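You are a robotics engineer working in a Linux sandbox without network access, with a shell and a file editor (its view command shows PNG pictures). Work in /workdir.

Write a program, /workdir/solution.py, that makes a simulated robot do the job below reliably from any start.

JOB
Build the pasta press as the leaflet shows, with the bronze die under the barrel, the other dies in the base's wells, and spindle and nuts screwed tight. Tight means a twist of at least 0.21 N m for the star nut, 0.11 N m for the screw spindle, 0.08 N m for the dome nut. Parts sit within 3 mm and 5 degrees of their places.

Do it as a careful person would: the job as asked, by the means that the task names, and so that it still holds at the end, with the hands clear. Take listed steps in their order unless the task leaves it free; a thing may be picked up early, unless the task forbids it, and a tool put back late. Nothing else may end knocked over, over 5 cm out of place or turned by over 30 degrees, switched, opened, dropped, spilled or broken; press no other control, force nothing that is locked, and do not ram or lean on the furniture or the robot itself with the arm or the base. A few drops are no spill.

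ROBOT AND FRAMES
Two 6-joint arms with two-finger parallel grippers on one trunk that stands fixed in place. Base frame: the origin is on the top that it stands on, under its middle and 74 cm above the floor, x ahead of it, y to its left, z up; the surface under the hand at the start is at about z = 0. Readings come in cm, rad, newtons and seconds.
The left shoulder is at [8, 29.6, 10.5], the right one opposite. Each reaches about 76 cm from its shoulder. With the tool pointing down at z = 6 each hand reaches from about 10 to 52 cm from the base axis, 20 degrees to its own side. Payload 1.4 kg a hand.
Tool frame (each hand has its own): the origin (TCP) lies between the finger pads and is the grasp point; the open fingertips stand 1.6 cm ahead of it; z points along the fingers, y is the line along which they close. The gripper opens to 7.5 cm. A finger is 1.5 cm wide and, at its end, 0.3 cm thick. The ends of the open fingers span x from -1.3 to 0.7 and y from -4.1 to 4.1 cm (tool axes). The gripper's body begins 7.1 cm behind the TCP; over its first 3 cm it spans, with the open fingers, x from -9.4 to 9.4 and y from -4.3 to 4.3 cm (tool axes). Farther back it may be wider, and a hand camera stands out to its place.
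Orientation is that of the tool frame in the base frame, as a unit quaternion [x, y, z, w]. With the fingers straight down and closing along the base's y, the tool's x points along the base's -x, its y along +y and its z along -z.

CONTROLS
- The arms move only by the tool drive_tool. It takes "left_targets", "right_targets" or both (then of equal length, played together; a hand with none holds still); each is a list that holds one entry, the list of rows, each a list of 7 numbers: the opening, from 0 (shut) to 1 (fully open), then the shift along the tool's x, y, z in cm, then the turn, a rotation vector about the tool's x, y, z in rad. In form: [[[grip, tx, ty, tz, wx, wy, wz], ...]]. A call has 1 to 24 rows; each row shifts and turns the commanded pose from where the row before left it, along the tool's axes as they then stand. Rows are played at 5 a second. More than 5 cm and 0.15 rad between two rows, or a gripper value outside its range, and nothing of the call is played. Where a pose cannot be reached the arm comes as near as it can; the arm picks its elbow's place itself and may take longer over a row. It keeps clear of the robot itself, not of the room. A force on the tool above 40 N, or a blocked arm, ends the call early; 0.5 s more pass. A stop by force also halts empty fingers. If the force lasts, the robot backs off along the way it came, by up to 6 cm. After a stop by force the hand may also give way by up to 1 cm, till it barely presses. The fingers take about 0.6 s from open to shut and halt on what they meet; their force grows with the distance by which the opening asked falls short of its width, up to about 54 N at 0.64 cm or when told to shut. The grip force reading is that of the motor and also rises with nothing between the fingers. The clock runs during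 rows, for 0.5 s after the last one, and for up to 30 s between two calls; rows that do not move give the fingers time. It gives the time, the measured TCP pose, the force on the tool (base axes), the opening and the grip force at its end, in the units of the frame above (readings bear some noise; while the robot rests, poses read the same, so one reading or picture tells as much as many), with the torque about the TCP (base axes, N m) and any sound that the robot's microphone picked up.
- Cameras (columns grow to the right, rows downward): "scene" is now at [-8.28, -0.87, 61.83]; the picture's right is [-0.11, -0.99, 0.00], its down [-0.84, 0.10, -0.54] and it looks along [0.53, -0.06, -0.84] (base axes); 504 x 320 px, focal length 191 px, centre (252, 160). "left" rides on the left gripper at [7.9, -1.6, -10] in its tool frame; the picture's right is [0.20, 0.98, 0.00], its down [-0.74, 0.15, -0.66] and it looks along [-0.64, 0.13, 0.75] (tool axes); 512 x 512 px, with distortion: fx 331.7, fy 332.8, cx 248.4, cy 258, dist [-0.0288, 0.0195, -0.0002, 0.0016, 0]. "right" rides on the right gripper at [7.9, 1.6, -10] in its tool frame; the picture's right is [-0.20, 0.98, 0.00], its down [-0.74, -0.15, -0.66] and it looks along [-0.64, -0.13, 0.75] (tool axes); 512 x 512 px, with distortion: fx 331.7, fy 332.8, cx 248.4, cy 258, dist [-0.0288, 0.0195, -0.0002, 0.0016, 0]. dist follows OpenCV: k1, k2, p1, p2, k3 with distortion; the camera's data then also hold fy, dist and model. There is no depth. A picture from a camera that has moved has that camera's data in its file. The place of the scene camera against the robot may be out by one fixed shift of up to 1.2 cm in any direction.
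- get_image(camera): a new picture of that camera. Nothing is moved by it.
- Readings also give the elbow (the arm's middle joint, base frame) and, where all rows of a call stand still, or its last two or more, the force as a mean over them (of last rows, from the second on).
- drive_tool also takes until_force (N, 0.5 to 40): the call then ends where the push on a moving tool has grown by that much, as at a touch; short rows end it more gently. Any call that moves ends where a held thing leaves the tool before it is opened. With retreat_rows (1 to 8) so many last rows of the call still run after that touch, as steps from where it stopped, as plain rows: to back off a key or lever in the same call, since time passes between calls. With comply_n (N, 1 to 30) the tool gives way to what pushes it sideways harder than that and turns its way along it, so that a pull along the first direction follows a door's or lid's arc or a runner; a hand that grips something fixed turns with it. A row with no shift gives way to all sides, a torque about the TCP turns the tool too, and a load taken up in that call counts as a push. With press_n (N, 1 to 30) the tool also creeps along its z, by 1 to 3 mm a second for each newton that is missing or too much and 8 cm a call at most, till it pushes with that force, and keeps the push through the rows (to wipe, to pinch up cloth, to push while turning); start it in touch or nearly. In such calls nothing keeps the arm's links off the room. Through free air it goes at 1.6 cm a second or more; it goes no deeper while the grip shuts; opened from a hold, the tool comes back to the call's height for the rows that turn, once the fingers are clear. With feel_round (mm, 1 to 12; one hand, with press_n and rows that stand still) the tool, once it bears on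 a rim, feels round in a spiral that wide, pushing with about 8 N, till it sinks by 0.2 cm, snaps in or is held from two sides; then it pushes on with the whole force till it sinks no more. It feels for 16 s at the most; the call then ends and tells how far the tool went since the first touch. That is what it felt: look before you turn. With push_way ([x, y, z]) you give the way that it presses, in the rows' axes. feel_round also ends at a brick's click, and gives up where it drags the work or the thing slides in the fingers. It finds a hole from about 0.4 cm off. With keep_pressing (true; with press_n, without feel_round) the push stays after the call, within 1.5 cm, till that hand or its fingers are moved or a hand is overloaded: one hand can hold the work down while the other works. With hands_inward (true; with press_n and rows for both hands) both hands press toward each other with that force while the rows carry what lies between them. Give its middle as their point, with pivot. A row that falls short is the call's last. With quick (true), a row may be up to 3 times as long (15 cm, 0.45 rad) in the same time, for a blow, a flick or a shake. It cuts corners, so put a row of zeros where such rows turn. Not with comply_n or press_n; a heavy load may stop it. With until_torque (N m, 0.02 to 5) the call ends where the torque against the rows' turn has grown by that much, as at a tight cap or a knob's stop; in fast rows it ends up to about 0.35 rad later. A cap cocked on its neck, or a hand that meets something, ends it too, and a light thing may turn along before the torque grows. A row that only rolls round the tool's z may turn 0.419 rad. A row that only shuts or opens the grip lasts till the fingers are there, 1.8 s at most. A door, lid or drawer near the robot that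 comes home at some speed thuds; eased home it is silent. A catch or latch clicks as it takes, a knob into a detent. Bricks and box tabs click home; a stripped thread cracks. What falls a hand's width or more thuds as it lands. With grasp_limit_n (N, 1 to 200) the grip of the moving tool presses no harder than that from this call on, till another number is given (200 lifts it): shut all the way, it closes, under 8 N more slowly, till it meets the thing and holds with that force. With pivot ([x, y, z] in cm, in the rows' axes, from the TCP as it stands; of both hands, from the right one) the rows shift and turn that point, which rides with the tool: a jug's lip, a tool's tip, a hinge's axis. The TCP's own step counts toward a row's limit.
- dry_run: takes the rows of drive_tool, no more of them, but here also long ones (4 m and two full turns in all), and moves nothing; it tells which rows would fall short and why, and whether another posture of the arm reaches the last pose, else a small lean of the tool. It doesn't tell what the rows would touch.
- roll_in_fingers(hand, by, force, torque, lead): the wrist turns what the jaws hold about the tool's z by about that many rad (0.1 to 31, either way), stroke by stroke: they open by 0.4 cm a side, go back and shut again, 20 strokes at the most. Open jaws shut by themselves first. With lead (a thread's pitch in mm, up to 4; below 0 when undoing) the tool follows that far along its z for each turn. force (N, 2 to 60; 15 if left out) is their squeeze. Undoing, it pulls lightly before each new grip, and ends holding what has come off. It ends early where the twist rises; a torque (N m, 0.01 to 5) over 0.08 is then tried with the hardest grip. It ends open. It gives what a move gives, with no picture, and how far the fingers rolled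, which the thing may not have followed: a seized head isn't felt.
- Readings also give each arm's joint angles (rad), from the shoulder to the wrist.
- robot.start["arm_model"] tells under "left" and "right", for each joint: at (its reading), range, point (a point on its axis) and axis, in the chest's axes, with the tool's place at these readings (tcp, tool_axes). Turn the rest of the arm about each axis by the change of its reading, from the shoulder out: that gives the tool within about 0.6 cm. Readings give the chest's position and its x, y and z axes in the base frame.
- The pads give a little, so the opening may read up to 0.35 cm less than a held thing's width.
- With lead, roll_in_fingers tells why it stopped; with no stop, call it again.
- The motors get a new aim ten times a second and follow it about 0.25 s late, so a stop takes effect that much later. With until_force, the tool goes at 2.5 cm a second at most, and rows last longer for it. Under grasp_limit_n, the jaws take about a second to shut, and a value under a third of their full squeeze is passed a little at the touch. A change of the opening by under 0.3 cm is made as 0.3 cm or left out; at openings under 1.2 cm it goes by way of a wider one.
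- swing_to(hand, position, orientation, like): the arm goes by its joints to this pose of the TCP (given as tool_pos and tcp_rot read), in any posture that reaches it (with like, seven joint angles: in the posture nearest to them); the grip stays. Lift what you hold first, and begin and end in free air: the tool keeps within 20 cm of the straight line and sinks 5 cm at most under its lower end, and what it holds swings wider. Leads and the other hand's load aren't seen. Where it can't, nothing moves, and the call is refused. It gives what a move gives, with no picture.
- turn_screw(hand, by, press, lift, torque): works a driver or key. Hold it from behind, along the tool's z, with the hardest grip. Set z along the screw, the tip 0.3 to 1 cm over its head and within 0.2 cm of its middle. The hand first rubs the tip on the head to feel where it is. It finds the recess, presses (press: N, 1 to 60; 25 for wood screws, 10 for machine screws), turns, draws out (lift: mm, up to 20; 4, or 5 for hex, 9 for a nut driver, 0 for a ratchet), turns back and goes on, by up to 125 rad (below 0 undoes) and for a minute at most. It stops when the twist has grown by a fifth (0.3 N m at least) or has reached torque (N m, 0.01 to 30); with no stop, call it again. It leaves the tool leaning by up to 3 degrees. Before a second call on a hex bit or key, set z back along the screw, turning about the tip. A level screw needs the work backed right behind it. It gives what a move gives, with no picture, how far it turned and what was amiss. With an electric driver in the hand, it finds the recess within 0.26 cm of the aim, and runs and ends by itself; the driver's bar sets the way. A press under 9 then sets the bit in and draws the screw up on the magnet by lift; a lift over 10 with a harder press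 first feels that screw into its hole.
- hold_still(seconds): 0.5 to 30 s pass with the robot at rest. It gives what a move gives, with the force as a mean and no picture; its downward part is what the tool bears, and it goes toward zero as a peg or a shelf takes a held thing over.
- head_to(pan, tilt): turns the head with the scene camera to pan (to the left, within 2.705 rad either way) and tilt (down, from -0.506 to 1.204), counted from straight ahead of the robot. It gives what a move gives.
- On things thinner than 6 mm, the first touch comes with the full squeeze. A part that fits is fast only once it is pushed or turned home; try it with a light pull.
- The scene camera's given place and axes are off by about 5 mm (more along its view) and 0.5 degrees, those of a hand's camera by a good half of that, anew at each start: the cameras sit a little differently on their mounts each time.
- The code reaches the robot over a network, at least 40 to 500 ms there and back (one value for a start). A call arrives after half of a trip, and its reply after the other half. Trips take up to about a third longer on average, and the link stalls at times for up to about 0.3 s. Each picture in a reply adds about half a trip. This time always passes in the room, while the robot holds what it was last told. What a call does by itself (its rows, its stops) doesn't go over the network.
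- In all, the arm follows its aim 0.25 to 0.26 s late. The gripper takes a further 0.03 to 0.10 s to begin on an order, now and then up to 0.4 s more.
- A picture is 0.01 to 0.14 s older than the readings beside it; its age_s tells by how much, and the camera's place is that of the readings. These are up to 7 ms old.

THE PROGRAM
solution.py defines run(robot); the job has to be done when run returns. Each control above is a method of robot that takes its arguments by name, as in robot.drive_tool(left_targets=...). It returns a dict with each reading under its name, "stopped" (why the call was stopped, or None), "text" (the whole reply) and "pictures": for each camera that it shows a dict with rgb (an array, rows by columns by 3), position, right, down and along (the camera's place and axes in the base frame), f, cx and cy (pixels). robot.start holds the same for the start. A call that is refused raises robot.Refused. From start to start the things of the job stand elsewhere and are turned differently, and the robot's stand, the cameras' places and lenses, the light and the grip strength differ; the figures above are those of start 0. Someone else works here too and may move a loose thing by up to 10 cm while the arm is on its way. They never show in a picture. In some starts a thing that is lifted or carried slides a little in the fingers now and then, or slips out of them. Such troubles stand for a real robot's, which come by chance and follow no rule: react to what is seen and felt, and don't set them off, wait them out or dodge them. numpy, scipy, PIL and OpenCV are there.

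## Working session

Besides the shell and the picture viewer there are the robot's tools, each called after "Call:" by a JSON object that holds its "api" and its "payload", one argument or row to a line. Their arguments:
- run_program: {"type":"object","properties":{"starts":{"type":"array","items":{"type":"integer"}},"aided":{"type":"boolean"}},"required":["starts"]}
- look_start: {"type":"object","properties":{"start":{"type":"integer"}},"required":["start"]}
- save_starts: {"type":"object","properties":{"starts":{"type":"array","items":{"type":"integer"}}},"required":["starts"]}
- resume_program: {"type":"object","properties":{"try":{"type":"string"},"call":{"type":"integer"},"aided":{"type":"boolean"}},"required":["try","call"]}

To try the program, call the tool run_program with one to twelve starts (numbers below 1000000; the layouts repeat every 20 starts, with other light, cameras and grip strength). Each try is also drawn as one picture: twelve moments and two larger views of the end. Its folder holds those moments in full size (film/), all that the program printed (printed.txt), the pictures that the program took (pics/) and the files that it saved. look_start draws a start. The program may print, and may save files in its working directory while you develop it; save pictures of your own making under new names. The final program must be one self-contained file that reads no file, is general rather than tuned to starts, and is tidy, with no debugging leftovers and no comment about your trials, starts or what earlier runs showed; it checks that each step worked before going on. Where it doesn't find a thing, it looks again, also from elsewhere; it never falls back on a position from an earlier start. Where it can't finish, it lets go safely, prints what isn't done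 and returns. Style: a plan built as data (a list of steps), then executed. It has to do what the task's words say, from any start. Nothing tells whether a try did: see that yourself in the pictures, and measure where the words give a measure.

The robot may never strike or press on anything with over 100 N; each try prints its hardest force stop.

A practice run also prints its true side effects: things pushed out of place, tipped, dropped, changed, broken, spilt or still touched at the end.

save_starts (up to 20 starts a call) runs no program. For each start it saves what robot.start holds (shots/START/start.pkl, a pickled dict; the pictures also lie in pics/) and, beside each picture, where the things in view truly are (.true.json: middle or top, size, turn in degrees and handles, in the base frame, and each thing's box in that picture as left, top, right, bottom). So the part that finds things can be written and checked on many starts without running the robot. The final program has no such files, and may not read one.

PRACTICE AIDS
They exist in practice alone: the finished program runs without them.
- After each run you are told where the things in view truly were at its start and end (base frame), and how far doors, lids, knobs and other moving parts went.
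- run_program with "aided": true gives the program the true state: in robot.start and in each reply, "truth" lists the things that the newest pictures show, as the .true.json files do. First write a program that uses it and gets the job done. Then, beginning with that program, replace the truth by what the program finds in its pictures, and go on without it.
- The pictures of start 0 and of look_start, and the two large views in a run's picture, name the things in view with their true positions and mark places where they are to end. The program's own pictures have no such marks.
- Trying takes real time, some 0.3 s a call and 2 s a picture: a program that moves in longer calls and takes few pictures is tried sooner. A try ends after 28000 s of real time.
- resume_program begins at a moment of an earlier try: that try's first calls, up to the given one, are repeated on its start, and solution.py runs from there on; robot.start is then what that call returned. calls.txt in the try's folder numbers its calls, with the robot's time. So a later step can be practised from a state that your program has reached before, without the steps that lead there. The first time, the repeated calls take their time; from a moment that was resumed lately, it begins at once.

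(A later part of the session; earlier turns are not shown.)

```bash
cd /workdir; cat src/80_job.py
```

```text
# ---------------------------------------------------------------- handling the parts

HOVER = 0.5  # how far above its entry a part is lined up
SLIP = np.array([0.12, 0.02, 0.12, 0.004, 0.03, 0.004])  # how a part may sit in the fingers, about the pad
SETTLED = np.array([0.07, 0.07, 0.05, 0.005, 0.005, 0.01])  # how a part lies on its seat
AIMS = [ORIGIN, ORIGIN, *0.11 * ring(5)[[0, 2, 4, 1, 3]]]  # at which a part is tried, from the middle of its entry


class Fitter(Scout):
    """Takes parts and puts them in their places."""

    def __init__(self, robot):
        super().__init__(robot)
        self.planner = Planner(self.world)
        self.grasp = None  # by which a part is held

    def seat(self, step, turn=0.0, height=0.0):
        """The pose of a part at a height above its seat."""
        return self.world.the(step.onto).pose @ shift(*step.seat) @ upright(z=height, yaw=turn)

    def miss(self, step, thing):
        """How far a part is from its seat: sideways, in height, and in tilt."""
        T = inv(self.seat(step)) @ thing.pose
        return norm(T[:2, 3]), T[2, 3], norm(T[:2, 2])

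    def height(self, step, thing):
        return self.miss(step, thing)[1]

    def tool(self, step, height, offset=ORIGIN):
        """The pose of the tool that holds its part at a height above the seat."""
        return shift(*offset) @ self.seat(step, self.grasp.turn, height) @ inv(self.grasp.arm.load.relative)

    # Taking and letting go.

    def hover(self, thing, grasp):
        """Brings the open hand over a thing and looks. Tells whether the grasp can still be had."""
        arm, heights, width = grasp.arm, (0, lift_for(thing)), opening(grasp, 0.8)
        low, high = (arm.reach(shift(z=height) @ thing.pose @ grasp.hold) for height in heights)
        self.go(arm, high, [low], width)
        thing.loosen(standing(thing.kind, 0.1, 0.02, 0))
        self.inspect([arm], thing)
        return self.planner.strain(arm, thing.pose @ grasp.hold, heights, width, self.world.obstacles([thing])) < np.inf

    def take(self, thing, grasp):
        """Comes down on a thing and shuts the fingers. From then on it rides with the hand, midway between them."""
        arm = grasp.arm

        def tool(height):
            return shift(z=height) @ thing.pose @ grasp.hold
        arm.slide(tool(lift_for(thing) - 1))
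        arm.slide(tool(1.0))
        arm.confirm()
        self.inspect([arm], thing)
        arm.approach(tool(0), [0.2, 0.2, 0.12])
        arm.confirm()
        arm.set_width(0)
        log('gripped', arm.width, 'off', twist(inv(tool(0)) @ arm.pose))  # DEBUG
        if abs(arm.width - grasp.width) > 0.6:
            self.world.forget(thing)
            raise Trouble(f'the fingers missed the {thing.name}')
        relative = inv(arm.pose) @ thing.pose
        thing.home, thing.thread = (thing.parent, thing.relative), None
        thing.put(arm, shift(y=-(relative @ grasp.hold @ PAD)[1, 3]) @ relative, np.zeros(6))
        arm.load, self.grasp = thing, grasp
        self.doubt_hold(SLIP + [0, 0.03, 0, 0.01, 0, 0.01])

    def doubt_hold(self, spread=SLIP):
        thing = self.grasp.arm.load
        thing.loosen(lever(inv(thing.relative) @ PAD, ORIGIN) @ np.diag(spread))

    def let_go(self, parent, relative, spread):
        arm, width = self.grasp.arm, opening(self.grasp, 0.4)
        arm.load.put(parent, relative, spread)
        arm.load = self.grasp = None
        arm.set_width(width)

    def set_down(self, spot):
        """Stands the held thing on the table."""
        arm, thing = self.grasp.arm, self.grasp.arm.load

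        def tool(height):
            return shift(z=height) @ spot @ inv(thing.relative)
        self.go(arm, arm.reach(tool(3)), [arm.reach(tool(0))])
        self.doubt_hold()
        self.glance([arm], thing)
        arm.slide(tool(0.8))
        arm.slide(tool(-0.1), step=0.3)
        self.let_go(None, upright(*thing.pose[:2, 3], 0, yaw_of(thing.pose)), standing(thing.kind, 0.2, 0.05))
        self.inspect([arm], thing)

    def candidates(self, step):
        """The parts that a step may use: one that is at the press already, or else the loose ones."""
        loose = [thing for thing in self.world.things if thing.name == step.part and not thing.mounted]
        return [thing for thing in loose if thing.root.name == 'base'] or loose

    def fetch(self, step):
        """Ends with a part of this step in a hand that can put it in place."""
        for _ in range(6):
            _, thing, grasp, spot = self.planner.choose(step, self.candidates(step), self.seat(step))
            log('grasp', grasp.arm.name, grasp.cost, grasp.tilt, spot is not None)  # DEBUG
            if not self.hover(thing, grasp):
                continue
            lift, at_press = lift_for(thing), thing.root.name == 'base'
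            self.take(thing, grasp)
            if not at_press:
                grasp.arm.lift(lift, step=0.8)
            if spot is None:
                return
            self.set_down(spot @ upright(yaw=grasp.turn))
        raise Trouble(f'no hand gets hold of the {step.part}')

    # Fitting.

    def post_watcher(self, step, readings):
        """Brings the other hand to where it sees the part and its entry from the side. Returns the hands that look."""
        world, arm = self.world, self.grasp.arm
        watcher, skin = arm.partner, arm.load.kind.skin[arm.load.kind.skin[:, 2] < 2.5]
        points = apply(self.seat(step, self.grasp.turn, step.entry + HOVER),
                       np.concatenate([skin, skin[skin[:, 2] < 0.1] - [0, 0, HOVER + 0.3]]))
        middle = points.mean(0)
        own = (arm.chain(readings[0])[0] @ arm.camera.relative)[:3, 3] - middle

        def merit(eye):
            ray = eye - middle
            across = norm(np.cross(own / norm(own), ray / norm(ray)))
            return across ** 2 / norm(ray) * np.exp(-3 * (ray[2] / norm(ray) - 0.35) ** 2)
        for ranges in ((18, 30), (22, 42)):
            with suppress(Blocked):
                world.travel(watcher, world.vantage(watcher, points, ranges, merit, [arm.load, world.the(step.onto)], readings,
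                                                    lambda eye: arm.hides(points, eye, readings[0])), FULL_WIDTH)
                return [arm, watcher]
        log('no watcher')  # DEBUG
        return [arm]

    def line_up(self, step, eyes, offset):
        """Brings the held part to just above its entry."""
        arm, thing, height = self.grasp.arm, self.grasp.arm.load, step.entry + HOVER
        self.doubt_hold()
        self.inspect(eyes, thing)
        for _ in range(3):
            if self.miss(step, thing)[2] > 0.04:
                arm.slide(self.tool(step, height + 1, offset), step=0.5)
            arm.approach(self.tool(step, height, offset), [0.08, 0.08, 0.2])
            self.inspect(eyes, thing)
            miss = twist(inv(shift(*offset) @ self.seat(step, self.grasp.turn, height)) @ thing.pose)
            log('miss', miss, 'sd', self.world.doubt(thing, self.world.the(step.onto)))  # DEBUG
            if norm(miss[:2]) < 0.1 and norm(miss[3:5]) < 0.02 and (thing.kind.fold != 2 or abs(miss[5]) < 0.01):
                break

    def guided(self, step):
        """Whether the held part has gone onto or into its guide."""
        aside, height, _ = self.miss(step, self.grasp.arm.load)
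        if height < step.entry - 0.55:
            return aside < 2
        return aside < 0.15 and height < ((step.short + step.entry) / 2 if step.pitch else step.short + 0.28)

    def present(self, step):
        """Carries the held part to its entry and starts it there. Returns the hands that look at it."""
        arm, thing, turn = self.grasp.arm, self.grasp.arm.load, self.grasp.turn
        busy = [arm.reach(self.tool(step, height)) for height in step.heights[::-1]]
        if step.pitch:
            busy += [arm.solve(self.seat(step, turn - size, step.short) @ inv(thing.relative)) for size in (0.5, 1.0)]
        busy = [q for q in busy if q is not None]
        self.go(arm, busy[0], busy)
        eyes = self.post_watcher(step, busy)
        depth = max(step.entry - 0.9, step.end)
        for offset in AIMS:
            self.line_up(step, eyes, offset)
            arm.lift(depth - self.height(step, thing), step=0.25)
            log('in', self.height(step, thing) - depth)  # DEBUG
            if self.height(step, thing) > max(depth + 0.25, step.short + 0.1):
                arm.wiggle(0.25)
                log('wiggled', self.height(step, thing) - depth)  # DEBUG
            self.doubt_hold()
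            self.inspect(eyes, thing)
            log('seen', twist(inv(self.seat(step, turn, depth)) @ thing.pose))  # DEBUG
            if self.guided(step):
                return eyes
        raise Trouble(f'the {thing.name} does not go in')

    def lower(self, step):
        """Slides the held part down its guide, to where it is let go or its thread takes."""
        arm, thing = self.grasp.arm, self.grasp.arm.load
        if arm.adrift:  # a stop has left it cocked
            arm.slide(self.tool(step, self.height(step, thing) + 0.2) @ shift(z=-0.2), step=0.3)
            arm.realign()
        if self.height(step, thing) > step.end + 1.1:
            top, bottom = (self.tool(step, height) @ shift(z=-step.draw)
                           for height in (self.height(step, thing) - 0.5, step.end + 0.6))
            arm.follow(arm.line(0.6, top, bottom), until_force=15)
        if self.height(step, thing) > step.end + 0.2:
            arm.slide(self.tool(step, step.end), step=0.3)
        if self.height(step, thing) > step.short + 0.4:
            arm.wiggle(0.2)
        log('down', twist(inv(self.seat(step, self.grasp.turn, step.short)) @ thing.pose))  # DEBUG
        if self.height(step, thing) > step.short + 0.7:
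            raise Trouble(f'the {thing.name} sticks on its way down')

    def seated(self, step, thing):
        aside, height, tilt = self.miss(step, thing)
        return aside < 0.27 and abs(height) < 0.3 and tilt < 0.075

    def mount(self, step, thing):
        """Notes that a part is in its place for good."""
        place = inv(self.world.the(step.onto).pose) @ thing.pose
        thing.put(self.world.the(step.onto), upright(*place[:2, 3], step.seat[2], yaw_of(place)),
                  standing(thing.kind, 0.04, 0.005))
        thing.mounted = True
        self.world.the('base').loosen(standing(KINDS['base'], 0.03, 0.003, 0))

    def bring(self, step):
        """Ends with a part held at the end of its guide. Returns the hands that look at it."""
        if not self.grasp:
            self.fetch(step)
        eyes = [self.grasp.arm] if self.guided(step) else self.present(step)
        self.lower(step)
        return eyes

    def insert(self, step):
        """Does a step without a thread."""
        placed = [thing for thing in self.candidates(step) if not self.grasp and self.seated(step, thing)]
        if not placed:
            eyes = self.bring(step)
            arm, placed = self.grasp.arm, [self.grasp.arm.load]
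            in_place = self.world.the(step.onto), shift(*step.seat) @ upright(yaw=self.grasp.turn), SETTLED
            self.let_go(*in_place)
            self.world.back_off(arm)
            self.inspect(eyes, placed[0])
            log('check', np.array(self.miss(step, placed[0])))  # DEBUG
            if not self.seated(step, placed[0]):
                placed[0].put(*in_place)
                self.world.forget(placed[0])  # so that it is looked at afresh, from elsewhere
                raise Trouble(f'the {step.part} does not seem to sit right')
        self.mount(step, placed[0])


# ---------------------------------------------------------------- screwing

SWIFT, BRISK, GENTLE = 0.29, 0.24, 0.1  # turns for each row


def eased(count):
    """Shares of a way, up to 1, for a move that takes count rows at full speed, but starts and ends gently."""
    steps = np.array([0.5] + [1] * int(count) + [0.5])
    return np.cumsum(steps) / steps.sum()


class Screwer(Fitter):
    """Turns threaded parts by strokes: the whole hand swings round the thread's axis."""

    def arc(self, step, stroke, height, turns):
        """The joint readings for some turns of a stroke."""
        return [stroke.arm.reach(self.seat(step, turn, height) @ stroke.hold) for turn in turns]

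    def turned(self, step, stroke):
        """How far the hand has come in a stroke."""
        middle = self.seat(step, stroke.start - stroke.size / 2)
        return stroke.size / 2 - yaw_of(inv(middle) @ stroke.arm.pose @ inv(stroke.hold))

    def twist_felt(self, step, arm):
        """The twist about the thread's axis as last read, with the arm's own friction."""
        return arm.torque[2] + np.cross((arm.pose - self.seat(step))[:3, 3] / 100, arm.force)[2]

    def swing_back(self, step, stroke, height):
        """Swings the open fingers back past the start of a stroke and up to it, so that the arm has no slack."""
        arm, size = stroke.arm, self.turned(step, stroke) + RUN_UP
        turns = np.append(RUN_UP - size * (1 - eased(abs(size) / SWIFT)), RUN_UP * np.array([1, 0.5, 0]))
        path = [arm.goal] + self.arc(step, stroke, height, stroke.start + turns)
        arm.follow(path, [stroke.opening / FULL_WIDTH] * len(path), quick=True)
        arm.trim = arm.trim + 0.6 * (arm.goal - arm.q)

    def twist_on(self, step, stroke, height, brisk):
        """Turns the part in the fingers through a stroke. Tells whether its twist ended that."""
        turns = stroke.start - stroke.size * eased(stroke.size / (BRISK if brisk else GENTLE))
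        try:
            stroke.arm.follow(self.arc(step, stroke, height, turns), quick=bool(brisk),
                              until_torque=0.36 if brisk else 0.24)
        except Halted:
            return True
        return False

    def tighten(self, step, stroke, height, idle):
        """Turns on by little steps till the twist is well over tight, or stays over it while the fingers slip.

        Tells whether it came to that.
        """
        done, spare = self.turned(step, stroke), [0.0] * 4
        for turn in stroke.start - np.arange(done + 0.02, min(done + 0.3, stroke.size + OVERRUN), 0.02):
            stroke.arm.follow(self.arc(step, stroke, height, [turn] * 2))
            spare.append(self.twist_felt(step, stroke.arm) - idle - step.tight)
            log('   more', np.degrees(self.turned(step, stroke) - done), self.twist_felt(step, stroke.arm), idle)  # DEBUG
            if spare[-1] > 0.14 and spare[-2] > 0 or min(spare[-4:]) > 0.07:
                return True
        return False

    def reckon(self, step, thing, stroke):
        """Notes how far a stroke has brought a part down its thread."""
        turned = self.turned(step, stroke)
        thing.thread -= step.pitch * turned / (2 * np.pi)
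        thing.put(self.world.the(step.onto), shift(*step.seat) @ upright(z=max(thing.thread, 0), yaw=stroke.start - turned),
                  standing(thing.kind, 0.03, 0.3, 0.08))

    def start_thread(self, step):
        """Sets a part on its thread and turns it as far as the hand that has brought it can. Returns part and hand."""
        eyes = self.bring(step)
        arm, thing = self.grasp.arm, self.grasp.arm.load
        stroke = Stroke(arm, inv(thing.relative), 0.0, self.grasp.turn, min(self.grasp.swing, 1.0))
        self.twist_on(step, stroke, step.end, brisk=False)
        self.let_go(None, thing.pose, np.zeros(6))
        thing.thread = step.short
        self.reckon(step, thing, stroke)
        self.inspect(eyes, thing)
        log('started', np.array(self.miss(step, thing)))  # DEBUG
        return thing, arm

    def run_down(self, step, thing, stroke):
        """Screws a part on, stroke by stroke. Tells whether it got tight."""
        world, arm, frictions = self.world, stroke.arm, [0.12]
        lead = step.pitch * stroke.size / (2 * np.pi)
        for count in range(int((max(thing.thread, 0) + 3 * step.pitch) / lead)):
            height = max(thing.thread, 0)
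            if count % 6 == 0:
                world.study([world.look(arm)], [other for other in world.near(thing.middle, 9) if other is not thing])
            self.swing_back(step, stroke, height)
            arm.follow([arm.goal], [0.0])
            if abs(arm.width - thing.kind.grips[0].width) > 0.7:
                world.forget(thing)
                raise Trouble(f'the fingers missed the {thing.name}')
            stopped = self.twist_on(step, stroke, height, brisk=height > lead + 0.3 * step.pitch)
            log('   turned', count, stopped, np.degrees(self.turned(step, stroke)), thing.thread, self.twist_felt(step, arm))  # DEBUG
            frictions += [] if stopped else [self.twist_felt(step, arm)]
            tight = stopped and self.tighten(step, stroke, height, np.clip(np.median(frictions), 0.08, 0.25))
            self.reckon(step, thing, stroke)
            if tight:
                return True
        return False

    def screw(self, step):
        """Does a step with a thread."""
        begun = [thing for thing in self.candidates(step) if thing.thread is not None and thing.root.name == 'base']
        thing, arm = (begun[0], None) if begun else self.start_thread(step)
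        stroke = self.planner.stroke(thing, self.seat(step), (0, step.short), arm)
        log('stroke', stroke.arm.name, np.degrees(np.arccos(-stroke.hold[2, 2])), np.degrees(stroke.size))  # DEBUG
        busy = self.arc(step, stroke, max(thing.thread, 0), stroke.start - np.linspace(0, stroke.size, 6))
        self.go(stroke.arm, busy[0], busy, stroke.opening)
        tight = self.run_down(step, thing, stroke)
        stroke.arm.set_width(stroke.opening)
        self.world.back_off(stroke.arm)
        self.glance([stroke.arm], thing)
        log('check', np.array(self.miss(step, thing)), thing.thread)  # DEBUG
        if not tight:
            thing.thread = None
            raise Trouble(f'the {thing.name} does not get tight')
        if self.height(step, thing) > 0.35:
            raise Trouble(f'the {thing.name} binds before it is down')
        self.mount(step, thing)


# ---------------------------------------------------------------- the whole job

TRIES = 6


class Job(Screwer):
    """Carries out steps, and sets right what goes wrong in them."""

    def persist(self, task, action, remedy=lambda failures: None):
        """Does something, and after each failure a remedy and the same again."""
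        for failures in range(TRIES):
            try:
                if failures:
                    remedy(failures)
                return action()
            except (Trouble, self.world.robot.Refused) as trouble:
                print(f'{task}: {trouble}')
                log('TROUBLE', trouble)  # DEBUG
                self.planner.blame()
        raise Trouble(f'{task} failed {TRIES} times')

    def begin(self):
        for arm in self.world.arms:
            with suppress(Halted):
                arm.rise()
        self.persist('finding the parts', self.survey)

    def do(self, step):
        action = self.screw if step.pitch else self.insert
        self.persist(f'fitting the {step.part}', lambda: action(step), lambda failures: self.recover(step, failures))

    def free_fingers(self, step):
        """Opens fingers that are shut on nothing or on a part of the press, and takes note of a part that has fallen."""
        if self.grasp:
            arm, thing = self.grasp.arm, self.grasp.arm.load
            arm.set_width(0)
            if arm.width < self.grasp.width - 0.7:
                self.let_go(*self.landing(step, thing), standing(thing.kind, 0.2))
                thing.lost = True
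        for arm in self.world.arms:
            if arm.grip == 0 and not arm.load:
                arm.set_width(min(arm.width + 1.6, FULL_WIDTH))

    def landing(self, step, thing):
        """The parent and the pose that a part most likely has once it has fallen from where it was held."""
        parent, relative = thing.home
        if self.miss(step, thing)[0] < 0.6:
            return self.world.the(step.onto), shift(*step.seat) @ upright(z=step.short * (step.pitch > 0), yaw=self.grasp.turn)
        if parent and norm((parent.pose @ relative - thing.pose)[:2, 3]) < 2:
            return parent, relative
        return None, upright(*thing.pose[:2, 3], 0, yaw_of(thing.pose))

    def recover(self, step, failures):
        """Makes ready for another try: looks at everything anew, and gives up a hold that has not served."""
        self.free_fingers(step)
        if self.grasp and self.guided(step):
            return
        self.search()
        if self.grasp and failures > 1 and self.grasp.arm.load.kind.stands:
            self.set_down(self.planner.spot_for(self.grasp))

    def withdraw(self, step):
        """Lets go of whatever is held and takes the hands away."""
        self.free_fingers(step)
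        if self.grasp and self.guided(step):
            self.let_go(*self.landing(step, self.grasp.arm.load), np.zeros(6))
        elif self.grasp:
            self.set_down(self.planner.spot_for(self.grasp))
        self.park_both()


def run(robot):
    job, done = Job(robot), 0
    try:
        job.begin()
        for step in PLAN:
            log('STEP', done, step.part)  # DEBUG
            job.do(step)
            done += 1
        print('The press is built.')
    except Trouble as trouble:
        print(f'Stopped, as {trouble}. Not done:', ', '.join(step.part for step in PLAN[done:]))
    try:
        job.persist('taking the hands away', lambda: job.withdraw(PLAN[min(done, len(PLAN) - 1)]))
    except Trouble:
        print('The hands are not clear.')
```

```bash
cd /workdir; cat src/60_world.py; cat src/70_planner.py
```

```text
# ---------------------------------------------------------------- the table as the robot knows it

# Shares of a thing's edges that show in a picture.
GONE = 0.3         # below this it has left its place
SEEN = 0.42        # above this it is at its place
ASKEW = 0.55       # below this a big thing is not quite where it is believed to be
FOUND = 0.58       # above this it counts as found where a hand searches for it
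FOUND_AFAR = 0.67  # the same for the head
MOVED = 0.65       # above this it may be believed to have moved a little
CLEAR = 0.75       # above this no better fit is sought

ROOMY = 1.6   # the room that an arm keeps on its way
ORIGIN = np.zeros(3)
RAY = np.array([0, -0.26, 0.966])  # in a hand camera's axes: the middle of what the fingers leave free
PAD = shift(z=0.9)                 # the middle of what the fingers hold, in the tool's frame
SLIDE = np.array([0.4, 0.03, 0.4, 0.01, 0.1, 0.01])  # how far a part may slide in the fingers, about the pad
GRID = np.array([[(x, y, 0.0) for y in np.arange(-72, 73, CELL)] for x in np.arange(-2, 80, CELL)])
CELLS = GRID.reshape(-1, 3)
AHEAD = ring(24)[np.arange(-4, 5)]  # the ways in which the fence closes the table off
BULKY = ('base', 'rack', 'leaflet')  # no hand searches while one of these is unknown

Trial = namedtuple('Trial', 'jacobian spread fit')


class World:
    """The arms and the things: looking at them, and finding ways between them."""

    def __init__(self, robot):
        self.robot, self.belief = robot, Belief()
        self.arms = [Arm(robot, self.belief, name) for name in SIDES]
        self.arms[1].partner, self.arms[0].partner = self.arms
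        self.head, self.gaze = Frame(self.belief, None, np.eye(4), np.zeros(6)), None
        self.bounds, self.mirages = np.zeros(len(AHEAD)), []
        self.random = np.random.default_rng(0)
        self.inventory = [Thing(self.belief, name) for name in ON_TABLE]
        for name, *place in RACK:
            thing = Thing(self.belief, name)
            thing.put(self.the('rack'), shift(*place), standing(thing.kind, 0.05))
            thing.lost = False
            self.inventory.append(thing)

    def the(self, name):
        return next(thing for thing in self.inventory if thing.name == name)

    @property
    def things(self):
        """The things whose places are known."""
        return [thing for thing in self.inventory if not (thing.lost or thing.root.lost)]

    @property
    def loose(self):
        """Those of them that stand on the table, save the leaflet."""
        return [thing for thing in self.things if thing.parent is None and thing.name != 'leaflet']

    @property
    def missing(self):
        return [thing for thing in self.inventory if thing.lost]

    def near(self, point, radius):
        return [thing for thing in self.things if norm(thing.middle[:2] - point[:2]) < radius + thing.kind.radius]

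    # Looking.

    def look(self, arm):
        """A view from a hand. Its open fingers tell where the camera sits on it."""
        picture = self.robot.get_image(camera=arm.name)['pictures'][arm.name]
        arm.note_camera(picture)
        view = View(picture, arm.camera)
        if arm.width > FULL_WIDTH - 0.1 and arm.calibrations < 6:
            noise = np.diag([0.05, 0.05, 0.05, 0.004, 0.004, 0.004]) ** 2
            trial = self.trial(view, arm, arm.finger_edges(), arm.pose[:3, 3], noise,
                               lambda points: np.zeros(len(points), bool))
            arm.calibrations += self.believe(view, trial)
        return view

    def look_down(self, gaze):
        """A view from the head at a pan and a tilt."""
        if gaze != self.gaze:
            self.robot.head_to(pan=gaze[0], tilt=gaze[1])
        picture = self.robot.get_image(camera='scene')['pictures']['scene']
        if gaze != self.gaze:
            self.head.put(None, camera_pose(picture), [0.6, 0.6, 0.8, 0.008, 0.008, 0.008])
        self.gaze = gaze
        return View(picture, self.head)

    def trial(self, view, frame, shape, pivot, noise, hidden):
        """The best fit of a shape to a view that the belief allows."""
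        view.pose = view.camera.pose
        jacobian = frame.jacobian(pivot) - view.camera.jacobian(pivot)
        spread = self.belief.spread(jacobian, noise)
        fit = Match(view, shape, frame.pose, spread, pivot, hidden).best()
        return Trial(jacobian, spread, fit._replace(share=0.0) if fit.count and fit.z @ fit.z > 40 else fit)

    def believe(self, view, trial):
        """Corrects the belief by a fit, if enough of the shape showed."""
        if trial.fit.count < 20 or trial.fit.share <= SEEN:
            return False
        self.belief.update(*trial)
        view.pose = view.camera.pose
        return True

    def slack(self, thing):
        """How a thing may have moved unnoticed: in the fingers, on the table or on another thing."""
        if thing.parent in self.arms:
            return lever(inv(thing.relative) @ PAD, ORIGIN) @ np.diag(SLIDE)
        if thing.parent is None:
            return standing(thing.kind, 0.6, 0.08, 0)
        if thing.thread is not None:
            return standing(thing.kind, 0.01, 0.3, 0.3)
        return np.diag([0.25, 0.25, 0.4, 0.05, 0.05, 0.05])

    def pile(self, thing):
        """A thing and all that it bears, and their shape in its frame."""
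        members = [thing] + [load for load in self.inventory if load.root is thing and load is not thing and not load.lost]
        shape = []
        for member in members:
            for s in member.kind.lines or member.kind.shape:
                x, y, z = apply(inv(thing.pose) @ member.pose, [s.x, s.y, 0])
                shape.append(s if member is thing else s._replace(x=x, y=y, z0=s.z0 + z, z1=s.z1 + z))
        return members, shape

    def observe(self, views, thing):
        """Fits a thing, with all that it bears, to some views, one by one. Returns the fits."""
        (members, shape), fits = self.pile(thing), []
        for view in views:
            ray = thing.middle - view.eye
            noise = np.diag([0.02, 0.02, 0.02, 0.004, 0.004, 0.004]) ** 2
            noise[:3, :3] += np.outer(ray, ray) * 0.006 ** 2
            trial = self.trial(view, thing, shape, thing.middle, noise, self.cover(view.eye, members))
            self.believe(view, trial)
            fits.append(trial.fit)
        return fits

    def examine(self, views, thing, suspect=False):
        """Observes a thing; tells the best share of its edges that showed, or None if it is out of sight.

        A suspect, or a big thing that fits badly, has moved by its slack if that fits clearly better.
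        """
        before = self.belief.save()
        fits = self.observe(views, thing)
        share, count = pooled(fits)
        askew = thing.parent is None and any(fit.count > 80 and fit.share < ASKEW for fit in fits)
        if askew or suspect and count >= 20 and share < CLEAR:
            best, needed = self.belief.save(), max(share + 0.1, MOVED)
            for order in permutations(views):
                self.belief.restore(before)
                thing.loosen(self.slack(thing))
                for arm in self.arms:
                    self.belief.loosen(arm.drift.slot, askew * DRIFT_SPREAD)
                wide = self.observe(order, thing)
                log('   slack', thing.name, share, count, *pooled(wide), pooled(wide)[0] > needed)  # DEBUG
                if pooled(wide)[0] > needed and pooled(wide)[1] > max(0.7 * count, 30):
                    best, needed, fits = self.belief.save(), pooled(wide)[0], wide
            self.belief.restore(best)
            for view in views:
                view.pose = view.camera.pose
        least = 12 if views[0].camera is self.head else 20
        return max((fit.share for fit in fits if fit.count >= least), default=None)

    def study(self, views, things, suspect=None):
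        """Examines things, the biggest first and the suspect last; tells the shares by thing."""
        things = sorted(things, key=lambda thing: (thing is suspect, thing.name == 'leaflet', -thing.kind.radius))
        return {thing: self.examine(views, thing, thing is suspect) for thing in things}

    # Finding.

    def free_cells(self):
        return self.obstacles(fixed=STAND).gaps(np.insert(CELLS + [0, 0, 0.5], 3, 0, 1)).min(0) > 0.3

    def vacant(self, place):
        """Whether no known thing stands at a place, or has its bore there."""
        return (self.obstacles(fixed=MAST).gaps(np.array([[*place, 0.5, 1.2]])).min() > 0
                and all(norm(thing.pose[:2, 3] - place) > 2.5 for thing in self.things))

    def open_cells(self, view):
        """Which cells of the table a view shows, with no known thing on them."""
        shown = self.free_cells() & view.covers(view.project(CELLS))
        shown[shown] = ~self.cover(view.eye, [])(CELLS[shown] + [0, 0, 0.7])
        return shown

    def seen_cells(self, view):
        """Those of them on which a small thing would show as a whole."""
        known = (self.open_cells(view) | ~self.free_cells()).reshape(GRID.shape[:2])
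        return cv2.erode(known.astype(np.uint8), None).ravel() > 0

    def forget(self, thing):
        """Gives a thing up for lost. From afar, it is not believed to be at the same place again."""
        log('forget', thing.name)  # DEBUG
        thing.lost = True
        if thing.name not in BULKY:
            self.mirages.append((thing.name, thing.pose[:2, 3]))

    def review(self, view):
        """Checks all things against a view, and searches it for the missing ones."""
        afar = view.camera is self.head
        for thing, share in self.study([view], self.things).items():
            checked = thing.parent is None and thing.name != 'leaflet' and (afar or thing.name not in BULKY)
            if checked and share is not None and share < (SEEN if afar else GONE):
                self.forget(thing)
        for thing in self.missing:
            if thing.parent and not afar and (self.examine([view], thing, suspect=True) or 0) > FOUND:
                thing.lost = False
        for size in sorted({thing.kind.size for thing in self.missing}, reverse=True):
            self.find(view, [thing for thing in self.missing if thing.kind.size == size], FOUND_AFAR if afar else FOUND)
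        self.enclose()

    def find(self, view, things, least):
        """Searches the open table for things that might be taken for each other."""
        cells = CELLS[self.open_cells(view)]
        kinds = {thing.name: thing for thing in things if len(cells) > 8}
        options = [option for thing in kinds.values() for option in self.options(view, thing, cells)]
        for merit, name, T in sorted(options, key=lambda option: -option[0]):
            log('      option', name, merit, T[:2, 3], yaw_of(T))  # DEBUG
            thing = next((thing for thing in things if thing.name == name and thing.lost), None)
            mirage = view.camera is self.head and any(seen == name and norm(T[:2, 3] - place) < 1.5
                                                      for seen, place in self.mirages)
            if thing and merit > least and not mirage and self.vacant(T[:2, 3]):
                log('found', name, merit, T[:2, 3], yaw_of(T))  # DEBUG
                thing.put(None, T, standing(thing.kind, 1.0))
                thing.lost = False
                self.observe([view], thing)

    def options(self, view, thing, cells):
        """Merit, name and pose for some places where a view may show a thing, with all that it bears."""
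        kind, shape, hidden = thing.kind, self.pile(thing)[1], self.cover(view.eye, [])
        step = CELL / (4 if kind.radius < 6 else 2 if kind.radius < 20 else 1)
        spread = np.eye(6)[:, [0, 1, 5]] * [step, step, step / kind.radius * (kind.fold > 0)]
        for T, cost in islice(sightings(view, kind, shape, cells, step), 5):
            fit = Match(view, shape, T, spread, T[:3, 3], hidden).best()
            if fit.count >= 12:
                T = nudge(T, spread @ fit.z, T[:3, 3])
                core = apply(T, kind.core)
                unseen = hidden(core) | ~view.covers(view.project(core)) & (thing.name != 'leaflet')
                yield fit.share - cost - 0.5 * unseen.mean(), thing.name, T

    def enclose(self):
        """Widens the fence ahead of the robot, which keeps the arms near the things and so off the room's walls."""
        for arm in self.arms:
            self.bounds = np.maximum(self.bounds, (arm.body(arm.rest, FULL_WIDTH).links[:, :3] @ AHEAD.T).max(0) + 8)
        for thing in self.loose:
            self.bounds = np.maximum(self.bounds, (apply(thing.pose, thing.kind.skin) @ AHEAD.T).max(0) + 12)

    def doubt(self, thing, other):
        """The standard deviations of a thing's pose against another's."""
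        jacobian = thing.jacobian(thing.pose[:3, 3]) - other.jacobian(thing.pose[:3, 3])
        return np.sqrt(np.diag(jacobian @ self.belief.covariance @ jacobian.T))

    def cover(self, eye, spared, arms=None):
        """A test of which points the arms, and all things but the spared ones, hide from an eye."""
        blocks = [(inv(thing.pose), thing.kind, thing.middle) for thing in self.things if thing not in spared]

        def hidden(points):
            result = np.any([hides(s, points, eye) for s in STAND], 0)
            for arm in self.arms if arms is None else arms:
                result |= arm.hides(points, eye)
            ways = points - eye
            for to_local, kind, middle in blocks:
                part = np.clip(ways @ (middle - eye) / (ways ** 2).sum(1), 0, 1)
                close = norm(eye + part[:, None] * ways - middle) < np.hypot(kind.radius, kind.height / 2)
                if close.any():
                    local, seen_from = apply(to_local, points[close]), apply(to_local, eye)
                    result[close] |= np.any([hides(s, local, seen_from) for s in kind.shape if s.form != 'mark'], 0)
            return result
        return hidden

    # Keeping clear.

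    def obstacles(self, spared=(), fixed=STAND + FEET):
        """The robot's fixed parts, the fence, and all things that are neither held nor spared."""
        placed = [(thing.pose, thing.kind.shape) for thing in self.things
                  if thing not in spared and thing.parent not in self.arms] + [(np.eye(4), fixed)]
        placed += [(upright(yaw=np.arctan2(y, x)), [box(20, 200, 0, 200, x=bound + 20)])
                   for (x, y, _), bound in zip(AHEAD, self.bounds) if bound]
        return Obstacles([(T, s) for T, shape in placed for s in shape if s.form != 'mark'])

    def apart(self, arm, q, other_q):
        """The room between the two arms."""
        return arm.body(q, FULL_WIDTH).apart(arm.partner.body(other_q, FULL_WIDTH))

    def room_for(self, arm, width):
        """A measure of the room that an arm has, by its joint readings, with its fingers this wide."""
        obstacles, other_q = self.obstacles(), arm.partner.q
        other = arm.partner.body(other_q, FULL_WIDTH)
< truncated lines 286-323 >
...q], [first]
            while gaps[-1] < ROOMY and len(way) < 16 and gaps[-1] > min(first, 0.6) - 0.25:
                size = len(way)
                step = arm.solve(shift(z=up * size) @ T @ pose(ry(lean * size), (0, 0, -back * size)))
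                if step is None:
                    break
                way.append(step)
                gaps.append(room(step))
            merit = 3 * min(gaps) + min(gaps[-1], ROOMY) - 0.06 * len(way)
            best = max(best, (merit, way), key=lambda option: option[0])
        return best[1]

    def route(self, arm, start, goal, room):
        """The waypoints after start, from a roadmap whose edges are checked as they are needed."""
        margin = min(ROOMY - 0.3, room(start) - 0.15, room(goal) - 0.15)

        def free(a, b):
            length, done = sweep(b - a), 0.0
            while done < length:
                spare = room(a + (b - a) * done / length) - margin
                if spare < 0:
                    return False
                done += max(spare, 1.0)
            return True

        if margin > -0.3 and free(start, goal):
            return [goal]
        nodes, checked = [start, goal], {}
        for _ in range(5 if margin > -0.3 else 0):
            nodes += [q for q in self.samples(arm, start, goal) if q is not None and room(q) > margin + 0.5]
            lengths = sweep(np.array(nodes)[:, None] - nodes) + 6
            for (i, j), is_free in checked.items():
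                lengths[i, j] = lengths[j, i] = lengths[i, j] * is_free
            for _ in range(60):
                before, path = dijkstra(lengths, indices=1, return_predecessors=True)[1], [0]
                while before[path[-1]] >= 0:
                    path.append(before[path[-1]])
                if path[-1] != 1:
                    break
                for i, j in zip(path, path[1:]):
                    if (i, j) not in checked:
                        checked[i, j] = free(nodes[i], nodes[j])
                    if not checked[i, j]:
                        lengths[i, j] = lengths[j, i] = 0
                        break
                else:
                    return [nodes[i] for i in path[1:]]
        raise Blocked(f'no free way for the {arm.name} arm')

    def samples(self, arm, start, goal):
        """Joint readings above and behind both ends of a way, and round about between them."""
        for q in (start, goal):
            T = arm.chain(q)[0]
            for size in (4, 8, 13, 20):
                up, back = self.random.uniform(0, size, 2)
                yield arm.solve(shift(z=up) @ T @ pose(ry(self.random.uniform(0, 0.035 * size)), (0, 0, -back)))
                near = q + self.random.normal([0, -1, 0, -1, 0, 0], 1) * 0.015 * size
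                yield near if leeway(near) > 0.05 else None
        for _ in range(14):
            q = self.random.dirichlet([1, 1, 0.6]) @ np.array([start, goal, arm.rest])
            q += self.random.normal([0, -0.2, 0, -0.15, 0, 0], 0.22)
            yield q if leeway(q) > 0.05 else None

    # Choosing where to look from.

    def viewpoints(self, arm, point, ranges):
        """Joint readings and camera places that put a point in the free part of a hand's picture."""
        lens, (x, y, _) = arm.camera.relative, point - arm.foot[:3, 3]
        for azimuth, tilt, roll, range_ in self.random.uniform([-120, -15, -1.25, ranges[0]], [120, 70, 1.25, ranges[1]],
                                                               (2500, 4)):
            R = aim(ORIGIN, np.degrees(np.arctan2(y, x)) + azimuth, tilt)[:3, :3] @ rz(roll ** 3)
            eye = point - range_ * R @ lens[:3, :3] @ RAY
            q = arm.solve(pose(R, eye - R @ lens[:3, 3]))
            if leeway(q) > 0.08 and eye[2] > point[2]:
                yield q, eye

    def vantage(self, arm, points, ranges, merit, spared=(), busy=(), blocked=None):
        """The joint readings from which a hand sees points best, by merit(eye).

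        It keeps clear of the other arm at all readings in busy; blocked(eye) tells what that arm will hide.
        """
        options = [(merit(eye) * np.exp(-sweep(q - arm.goal) / 600), q, eye)
                   for q, eye in self.viewpoints(arm, points.mean(0), ranges)]
        obstacles, best, best_q, other_q = self.obstacles(), 0.0, None, arm.partner.q
        others = [arm.partner.body(q, FULL_WIDTH) for q in busy]
        for worth, q, eye in sorted(options, key=lambda option: -option[0]):
            if worth <= best:
                break
            body = arm.body(q, FULL_WIDTH)
            if min(body.elbow_room, guard_room(arm.side, q, FULL_WIDTH, other_q), *body.gaps(obstacles),
                   *(body.apart(other) for other in others)) > 2:
                hidden = self.cover(eye, spared, [])(points) | arm.hides(points, eye, q)
                worth *= 1 - (hidden | (blocked(eye) if blocked else False)).mean()
                if worth > best:
                    best, best_q = worth, q
        if best_q is None:
            raise Blocked(f'no place for the {arm.name} hand to look from')
        return best_q


# ---------------------------------------------------------------- choosing grasps

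# hold is the tool's pose in the thing's frame; turn is the thing's turn at the place where it goes,
# and swing is how far it can be screwed in from there.
Grasp = namedtuple('Grasp', 'cost arm tilt width hold turn swing')
# spot is the pose on the table by way of which the thing has to go, if any.
Plan = namedtuple('Plan', 'cost thing grasp spot')
# A stroke turns a thing clockwise, by size, from the turn start.
Stroke = namedtuple('Stroke', 'arm hold opening start size')
TURNING = 0.9  # the room beside a thing for each finger, as the hand swings back round it
RUN_UP, OVERRUN = 0.06, 0.04  # by which a hand may swing past the start and the end of a stroke
AWKWARD = 3.5  # the cost of a grasp above which a way round is sought
TURNS = np.radians(np.arange(0, 360, 10))
TABLE_TILTS = (30, 40, 47, 20, 10, 0, -10)  # for a thing that only moves about the table


def hold_for(kind, tilt, grip):
    height = kind.tips + 0.65 * np.cos(np.radians(tilt)) + 0.68 * np.sin(np.radians(tilt))
    return aim((grip.x, grip.y, height), grip.azimuth, tilt) @ inv(PAD)


def end_turns(kind):
    """The turns with which a kind of thing may be put at a place."""
    return (0, np.pi) if kind.fold == 2 else TURNS


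def lift_for(thing):
    """How far above its grasp a hand first comes to a thing."""
    return 2.0 if thing.root.name == 'base' else max(5.0, thing.kind.height - thing.kind.tips + 1.5)


def opening(grip, room):
    return min(FULL_WIDTH, grip.width + 2 * room)


class Planner:
    """Finds the arm and the grasp by which a thing gets from where it is to a place."""

    def __init__(self, world):
        self.world = world
        self.chosen, self.failed = [], []  # each grasp as its thing, arm and tilt
        self.shyness = 0.0                 # of the arms' roots; it grows with each failure

    def blame(self):
        """Makes the grasp that was chosen last, and its arm, less welcome for that thing."""
        self.failed += self.chosen

    def strain(self, arm, tool, heights, width, obstacles, limit=np.inf):
        """How awkward a tool pose is at these heights above it; infinite if it cannot be had."""
        readings = [arm.solve(shift(z=height) @ tool) for height in heights]
        least = min(leeway(q) for q in readings)
        if least < 0.06:
            return np.inf
        cost = np.exp(-least / 0.1) + 0.25 * (readings[0][4] - np.pi / 2) ** 2 + 0.05 * readings[0][5] ** 2
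        crowding = 0.0
        for q in readings:
            if cost + crowding >= limit:
                return np.inf
            body = arm.body(q, width, loaded=False)
            gaps = body.gaps(obstacles)
            if gaps.min() < 0.03 or body.elbow_room < 0.5:
                return np.inf
            guard = guard_room(arm.side, q, width, arm.partner.rest, np.sign(readings[0] - readings[-1]))
            if guard < -0.3:
                return np.inf
            crowding = max(crowding, 1.2 * np.exp(-gaps[1:] / 0.45).sum() + 3 * np.exp((self.shyness - guard) / 0.45))
        return cost + crowding

    def best_turn(self, arm, place, hold, turns, heights, width, obstacles):
        """The least strain of a hold over some turns of a place about its own axis, and that turn."""
        best = (np.inf, 0.0)
        for turn in turns:
            tool = place @ upright(yaw=turn) @ hold
            best = min(best, (self.strain(arm, tool, heights, width, obstacles, best[0]), turn))
        return best

    def swing(self, arm, place, hold, heights, width, obstacles):
        """The widest range of turns through which a hold can screw a thing: its start and its size."""
        turns = np.radians(np.arange(0, 360, 6))
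        free = [self.strain(arm, place @ upright(yaw=turn) @ hold, heights, width, obstacles, 2.4) < 2.4
                for turn in turns]
        runs = [(np.roll(free, -k - 1)[::-1].tolist() + [False]).index(False) for k in range(len(turns))]
        return turns[np.argmax(runs)] - RUN_UP, (max(runs) - 1) * turns[1] - RUN_UP - OVERRUN

    def stroke(self, thing, place, heights, at_hand):
        """The best way to screw a thing that stands on its thread, if need be with the arm that is not at hand."""
        kind, obstacles, strokes = thing.kind, self.world.obstacles([thing]), []
        for arm in self.world.arms:
            for tilt in (40, 50, 60, 30, 70):
                hold = hold_for(kind, tilt, kind.grips[0])
                width = opening(kind.grips[0], TURNING)
                strokes.append(Stroke(arm, hold, width, *self.swing(arm, place, hold, heights, width, obstacles)))
        best = max(strokes, key=lambda stroke: min(stroke.size, 2.1) + 0.25 * (stroke.arm is at_hand))
        if best.size < 0.3:
            raise Trouble(f'no hand can turn the {thing.name}')
        return best

    def direct(self, thing, source, place, heights, screwed=False):
        """The best grasp that takes a thing at source and lowers it to place from these heights, or None."""
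        kind, obstacles = thing.kind, self.world.obstacles([thing])
        turns = TURNS[::len(TURNS) // kind.fold] if kind.fold else TURNS
        best, size = Grasp(np.inf, *[None] * 6), 0.0
        tilts, grips = (TABLE_TILTS, kind.grips + kind.spare) if place[2, 3] < 0.5 else (kind.tilts, kind.grips)
        off_table = shift(z=max(0.15 - kind.tips - source[2, 3], 0))
        for rank, tilt in enumerate(tilts):
            for arm in self.world.arms:
                for grip in grips:
                    hold = off_table @ hold_for(kind, tilt, grip)
                    cost = 0.12 * rank + 0.1 * abs(grip.y) * (grip in kind.spare)
                    cost += sum(0.3 + 0.3 * (failed[2] == tilt) for failed in self.failed if failed[:2] == (thing, arm))
                    if cost < best.cost:
                        strain, taken = self.best_turn(arm, source, hold, turns, (0, lift_for(thing)),
                                                       opening(grip, 0.8), obstacles)
                        cost += strain
                    if cost >= best.cost:
                        continue
                    if screwed:
                        put, size = self.swing(arm, place, hold, heights, opening(grip, 0.4), obstacles)
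                        cost += 1.5 / size if size > 0.6 else np.inf
                    else:
                        strain, put = self.best_turn(arm, place, hold, end_turns(kind), heights,
                                                     opening(grip, 0.4), obstacles)
                        cost += strain
                    if cost < best.cost:
                        best = Grasp(cost, arm, tilt, grip.width, upright(yaw=taken) @ hold, put - taken, size)
        return best if best.arm else None

    def free_spots(self, thing):
        """Poses on the table, round about the press, at which a thing has room; the best first."""
        base, obstacles, kind = self.world.the('base').pose, self.world.obstacles([thing]), thing.kind
        yaws = TURNS[:18:3] if kind.fold == 2 else [0.0]
        outline = np.vstack([kind.skin[kind.skin[:, 2] < 1], ORIGIN]) + [0, 0, 0.5]
        spots = [upright(*apply(base, (x, y, 0))[:2], yaw=yaw)
                 for x in range(-24, 13, 4) for y in range(-42, 43, 4) for yaw in yaws]
        room = np.array([obstacles.gaps(np.insert(apply(spot, outline), 3, 0, 1)).min() for spot in spots])
        worth = np.minimum(room, 7) - 0.3 * norm(np.array(spots)[:, :2, 3] - [24, 0])
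        return [spots[k] for k in np.argsort(-worth) if room[k] > 1.5][:20 * len(yaws)]

    def staged(self, thing, place, heights, screwed):
        """A plan that puts a thing down where another grasp can take it on to place."""
        best, spots = Plan(np.inf, thing, None, None), self.free_spots(thing)
        for rank, spot in enumerate(spots):
            second = self.direct(thing, spot, place, heights, screwed)
            first = second and second.cost < best.cost and self.direct(thing, thing.pose, spot, (0, 5))
            if first and first.cost + second.cost < best.cost:
                best = Plan(first.cost + second.cost, thing, first, spot)
            if best.cost < 2.5 + 7 * rank / len(spots):
                break
        return best

    def choose(self, step, things, place):
        """The best plan that brings one of these things to the place of a step."""
        if not things:
            raise Trouble(f'the {step.part} is missing')
        self.shyness = 0.4 * sum(failed[0] in things for failed in self.failed)
        grasps = [self.direct(thing, thing.pose, place, step.heights, step.pitch > 0) for thing in things]
        plans = [Plan(grasp.cost if grasp else np.inf, thing, grasp, None) for thing, grasp in zip(things, grasps)]
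        if min(plan.cost for plan in plans) > AWKWARD:
            plans += [self.staged(thing, place, step.heights, step.pitch > 0) for thing in things
                      if thing.kind.stands and thing.root.name != 'base']
        best = min(plans, key=lambda plan: plan.cost + (plan.spot is not None))
        if not best.grasp:
            raise Trouble(f'no hand can bring the {step.part} to its place')
        self.chosen = [(best.thing, best.grasp.arm, best.grasp.tilt)]
        return best

    def spot_for(self, grasp):
        """A pose on the table to which a hand can bring what it holds."""
        arm, thing, obstacles = grasp.arm, grasp.arm.load, self.world.obstacles()
        for spot in self.free_spots(thing):
            strain, turn = self.best_turn(arm, spot, inv(thing.relative), end_turns(thing.kind), (0.6, 3),
                                          opening(grasp, 0.4), obstacles)
            if strain < 2.4:
                return spot @ upright(yaw=turn)
        raise Trouble(f'no place to put the {thing.name} down')
```

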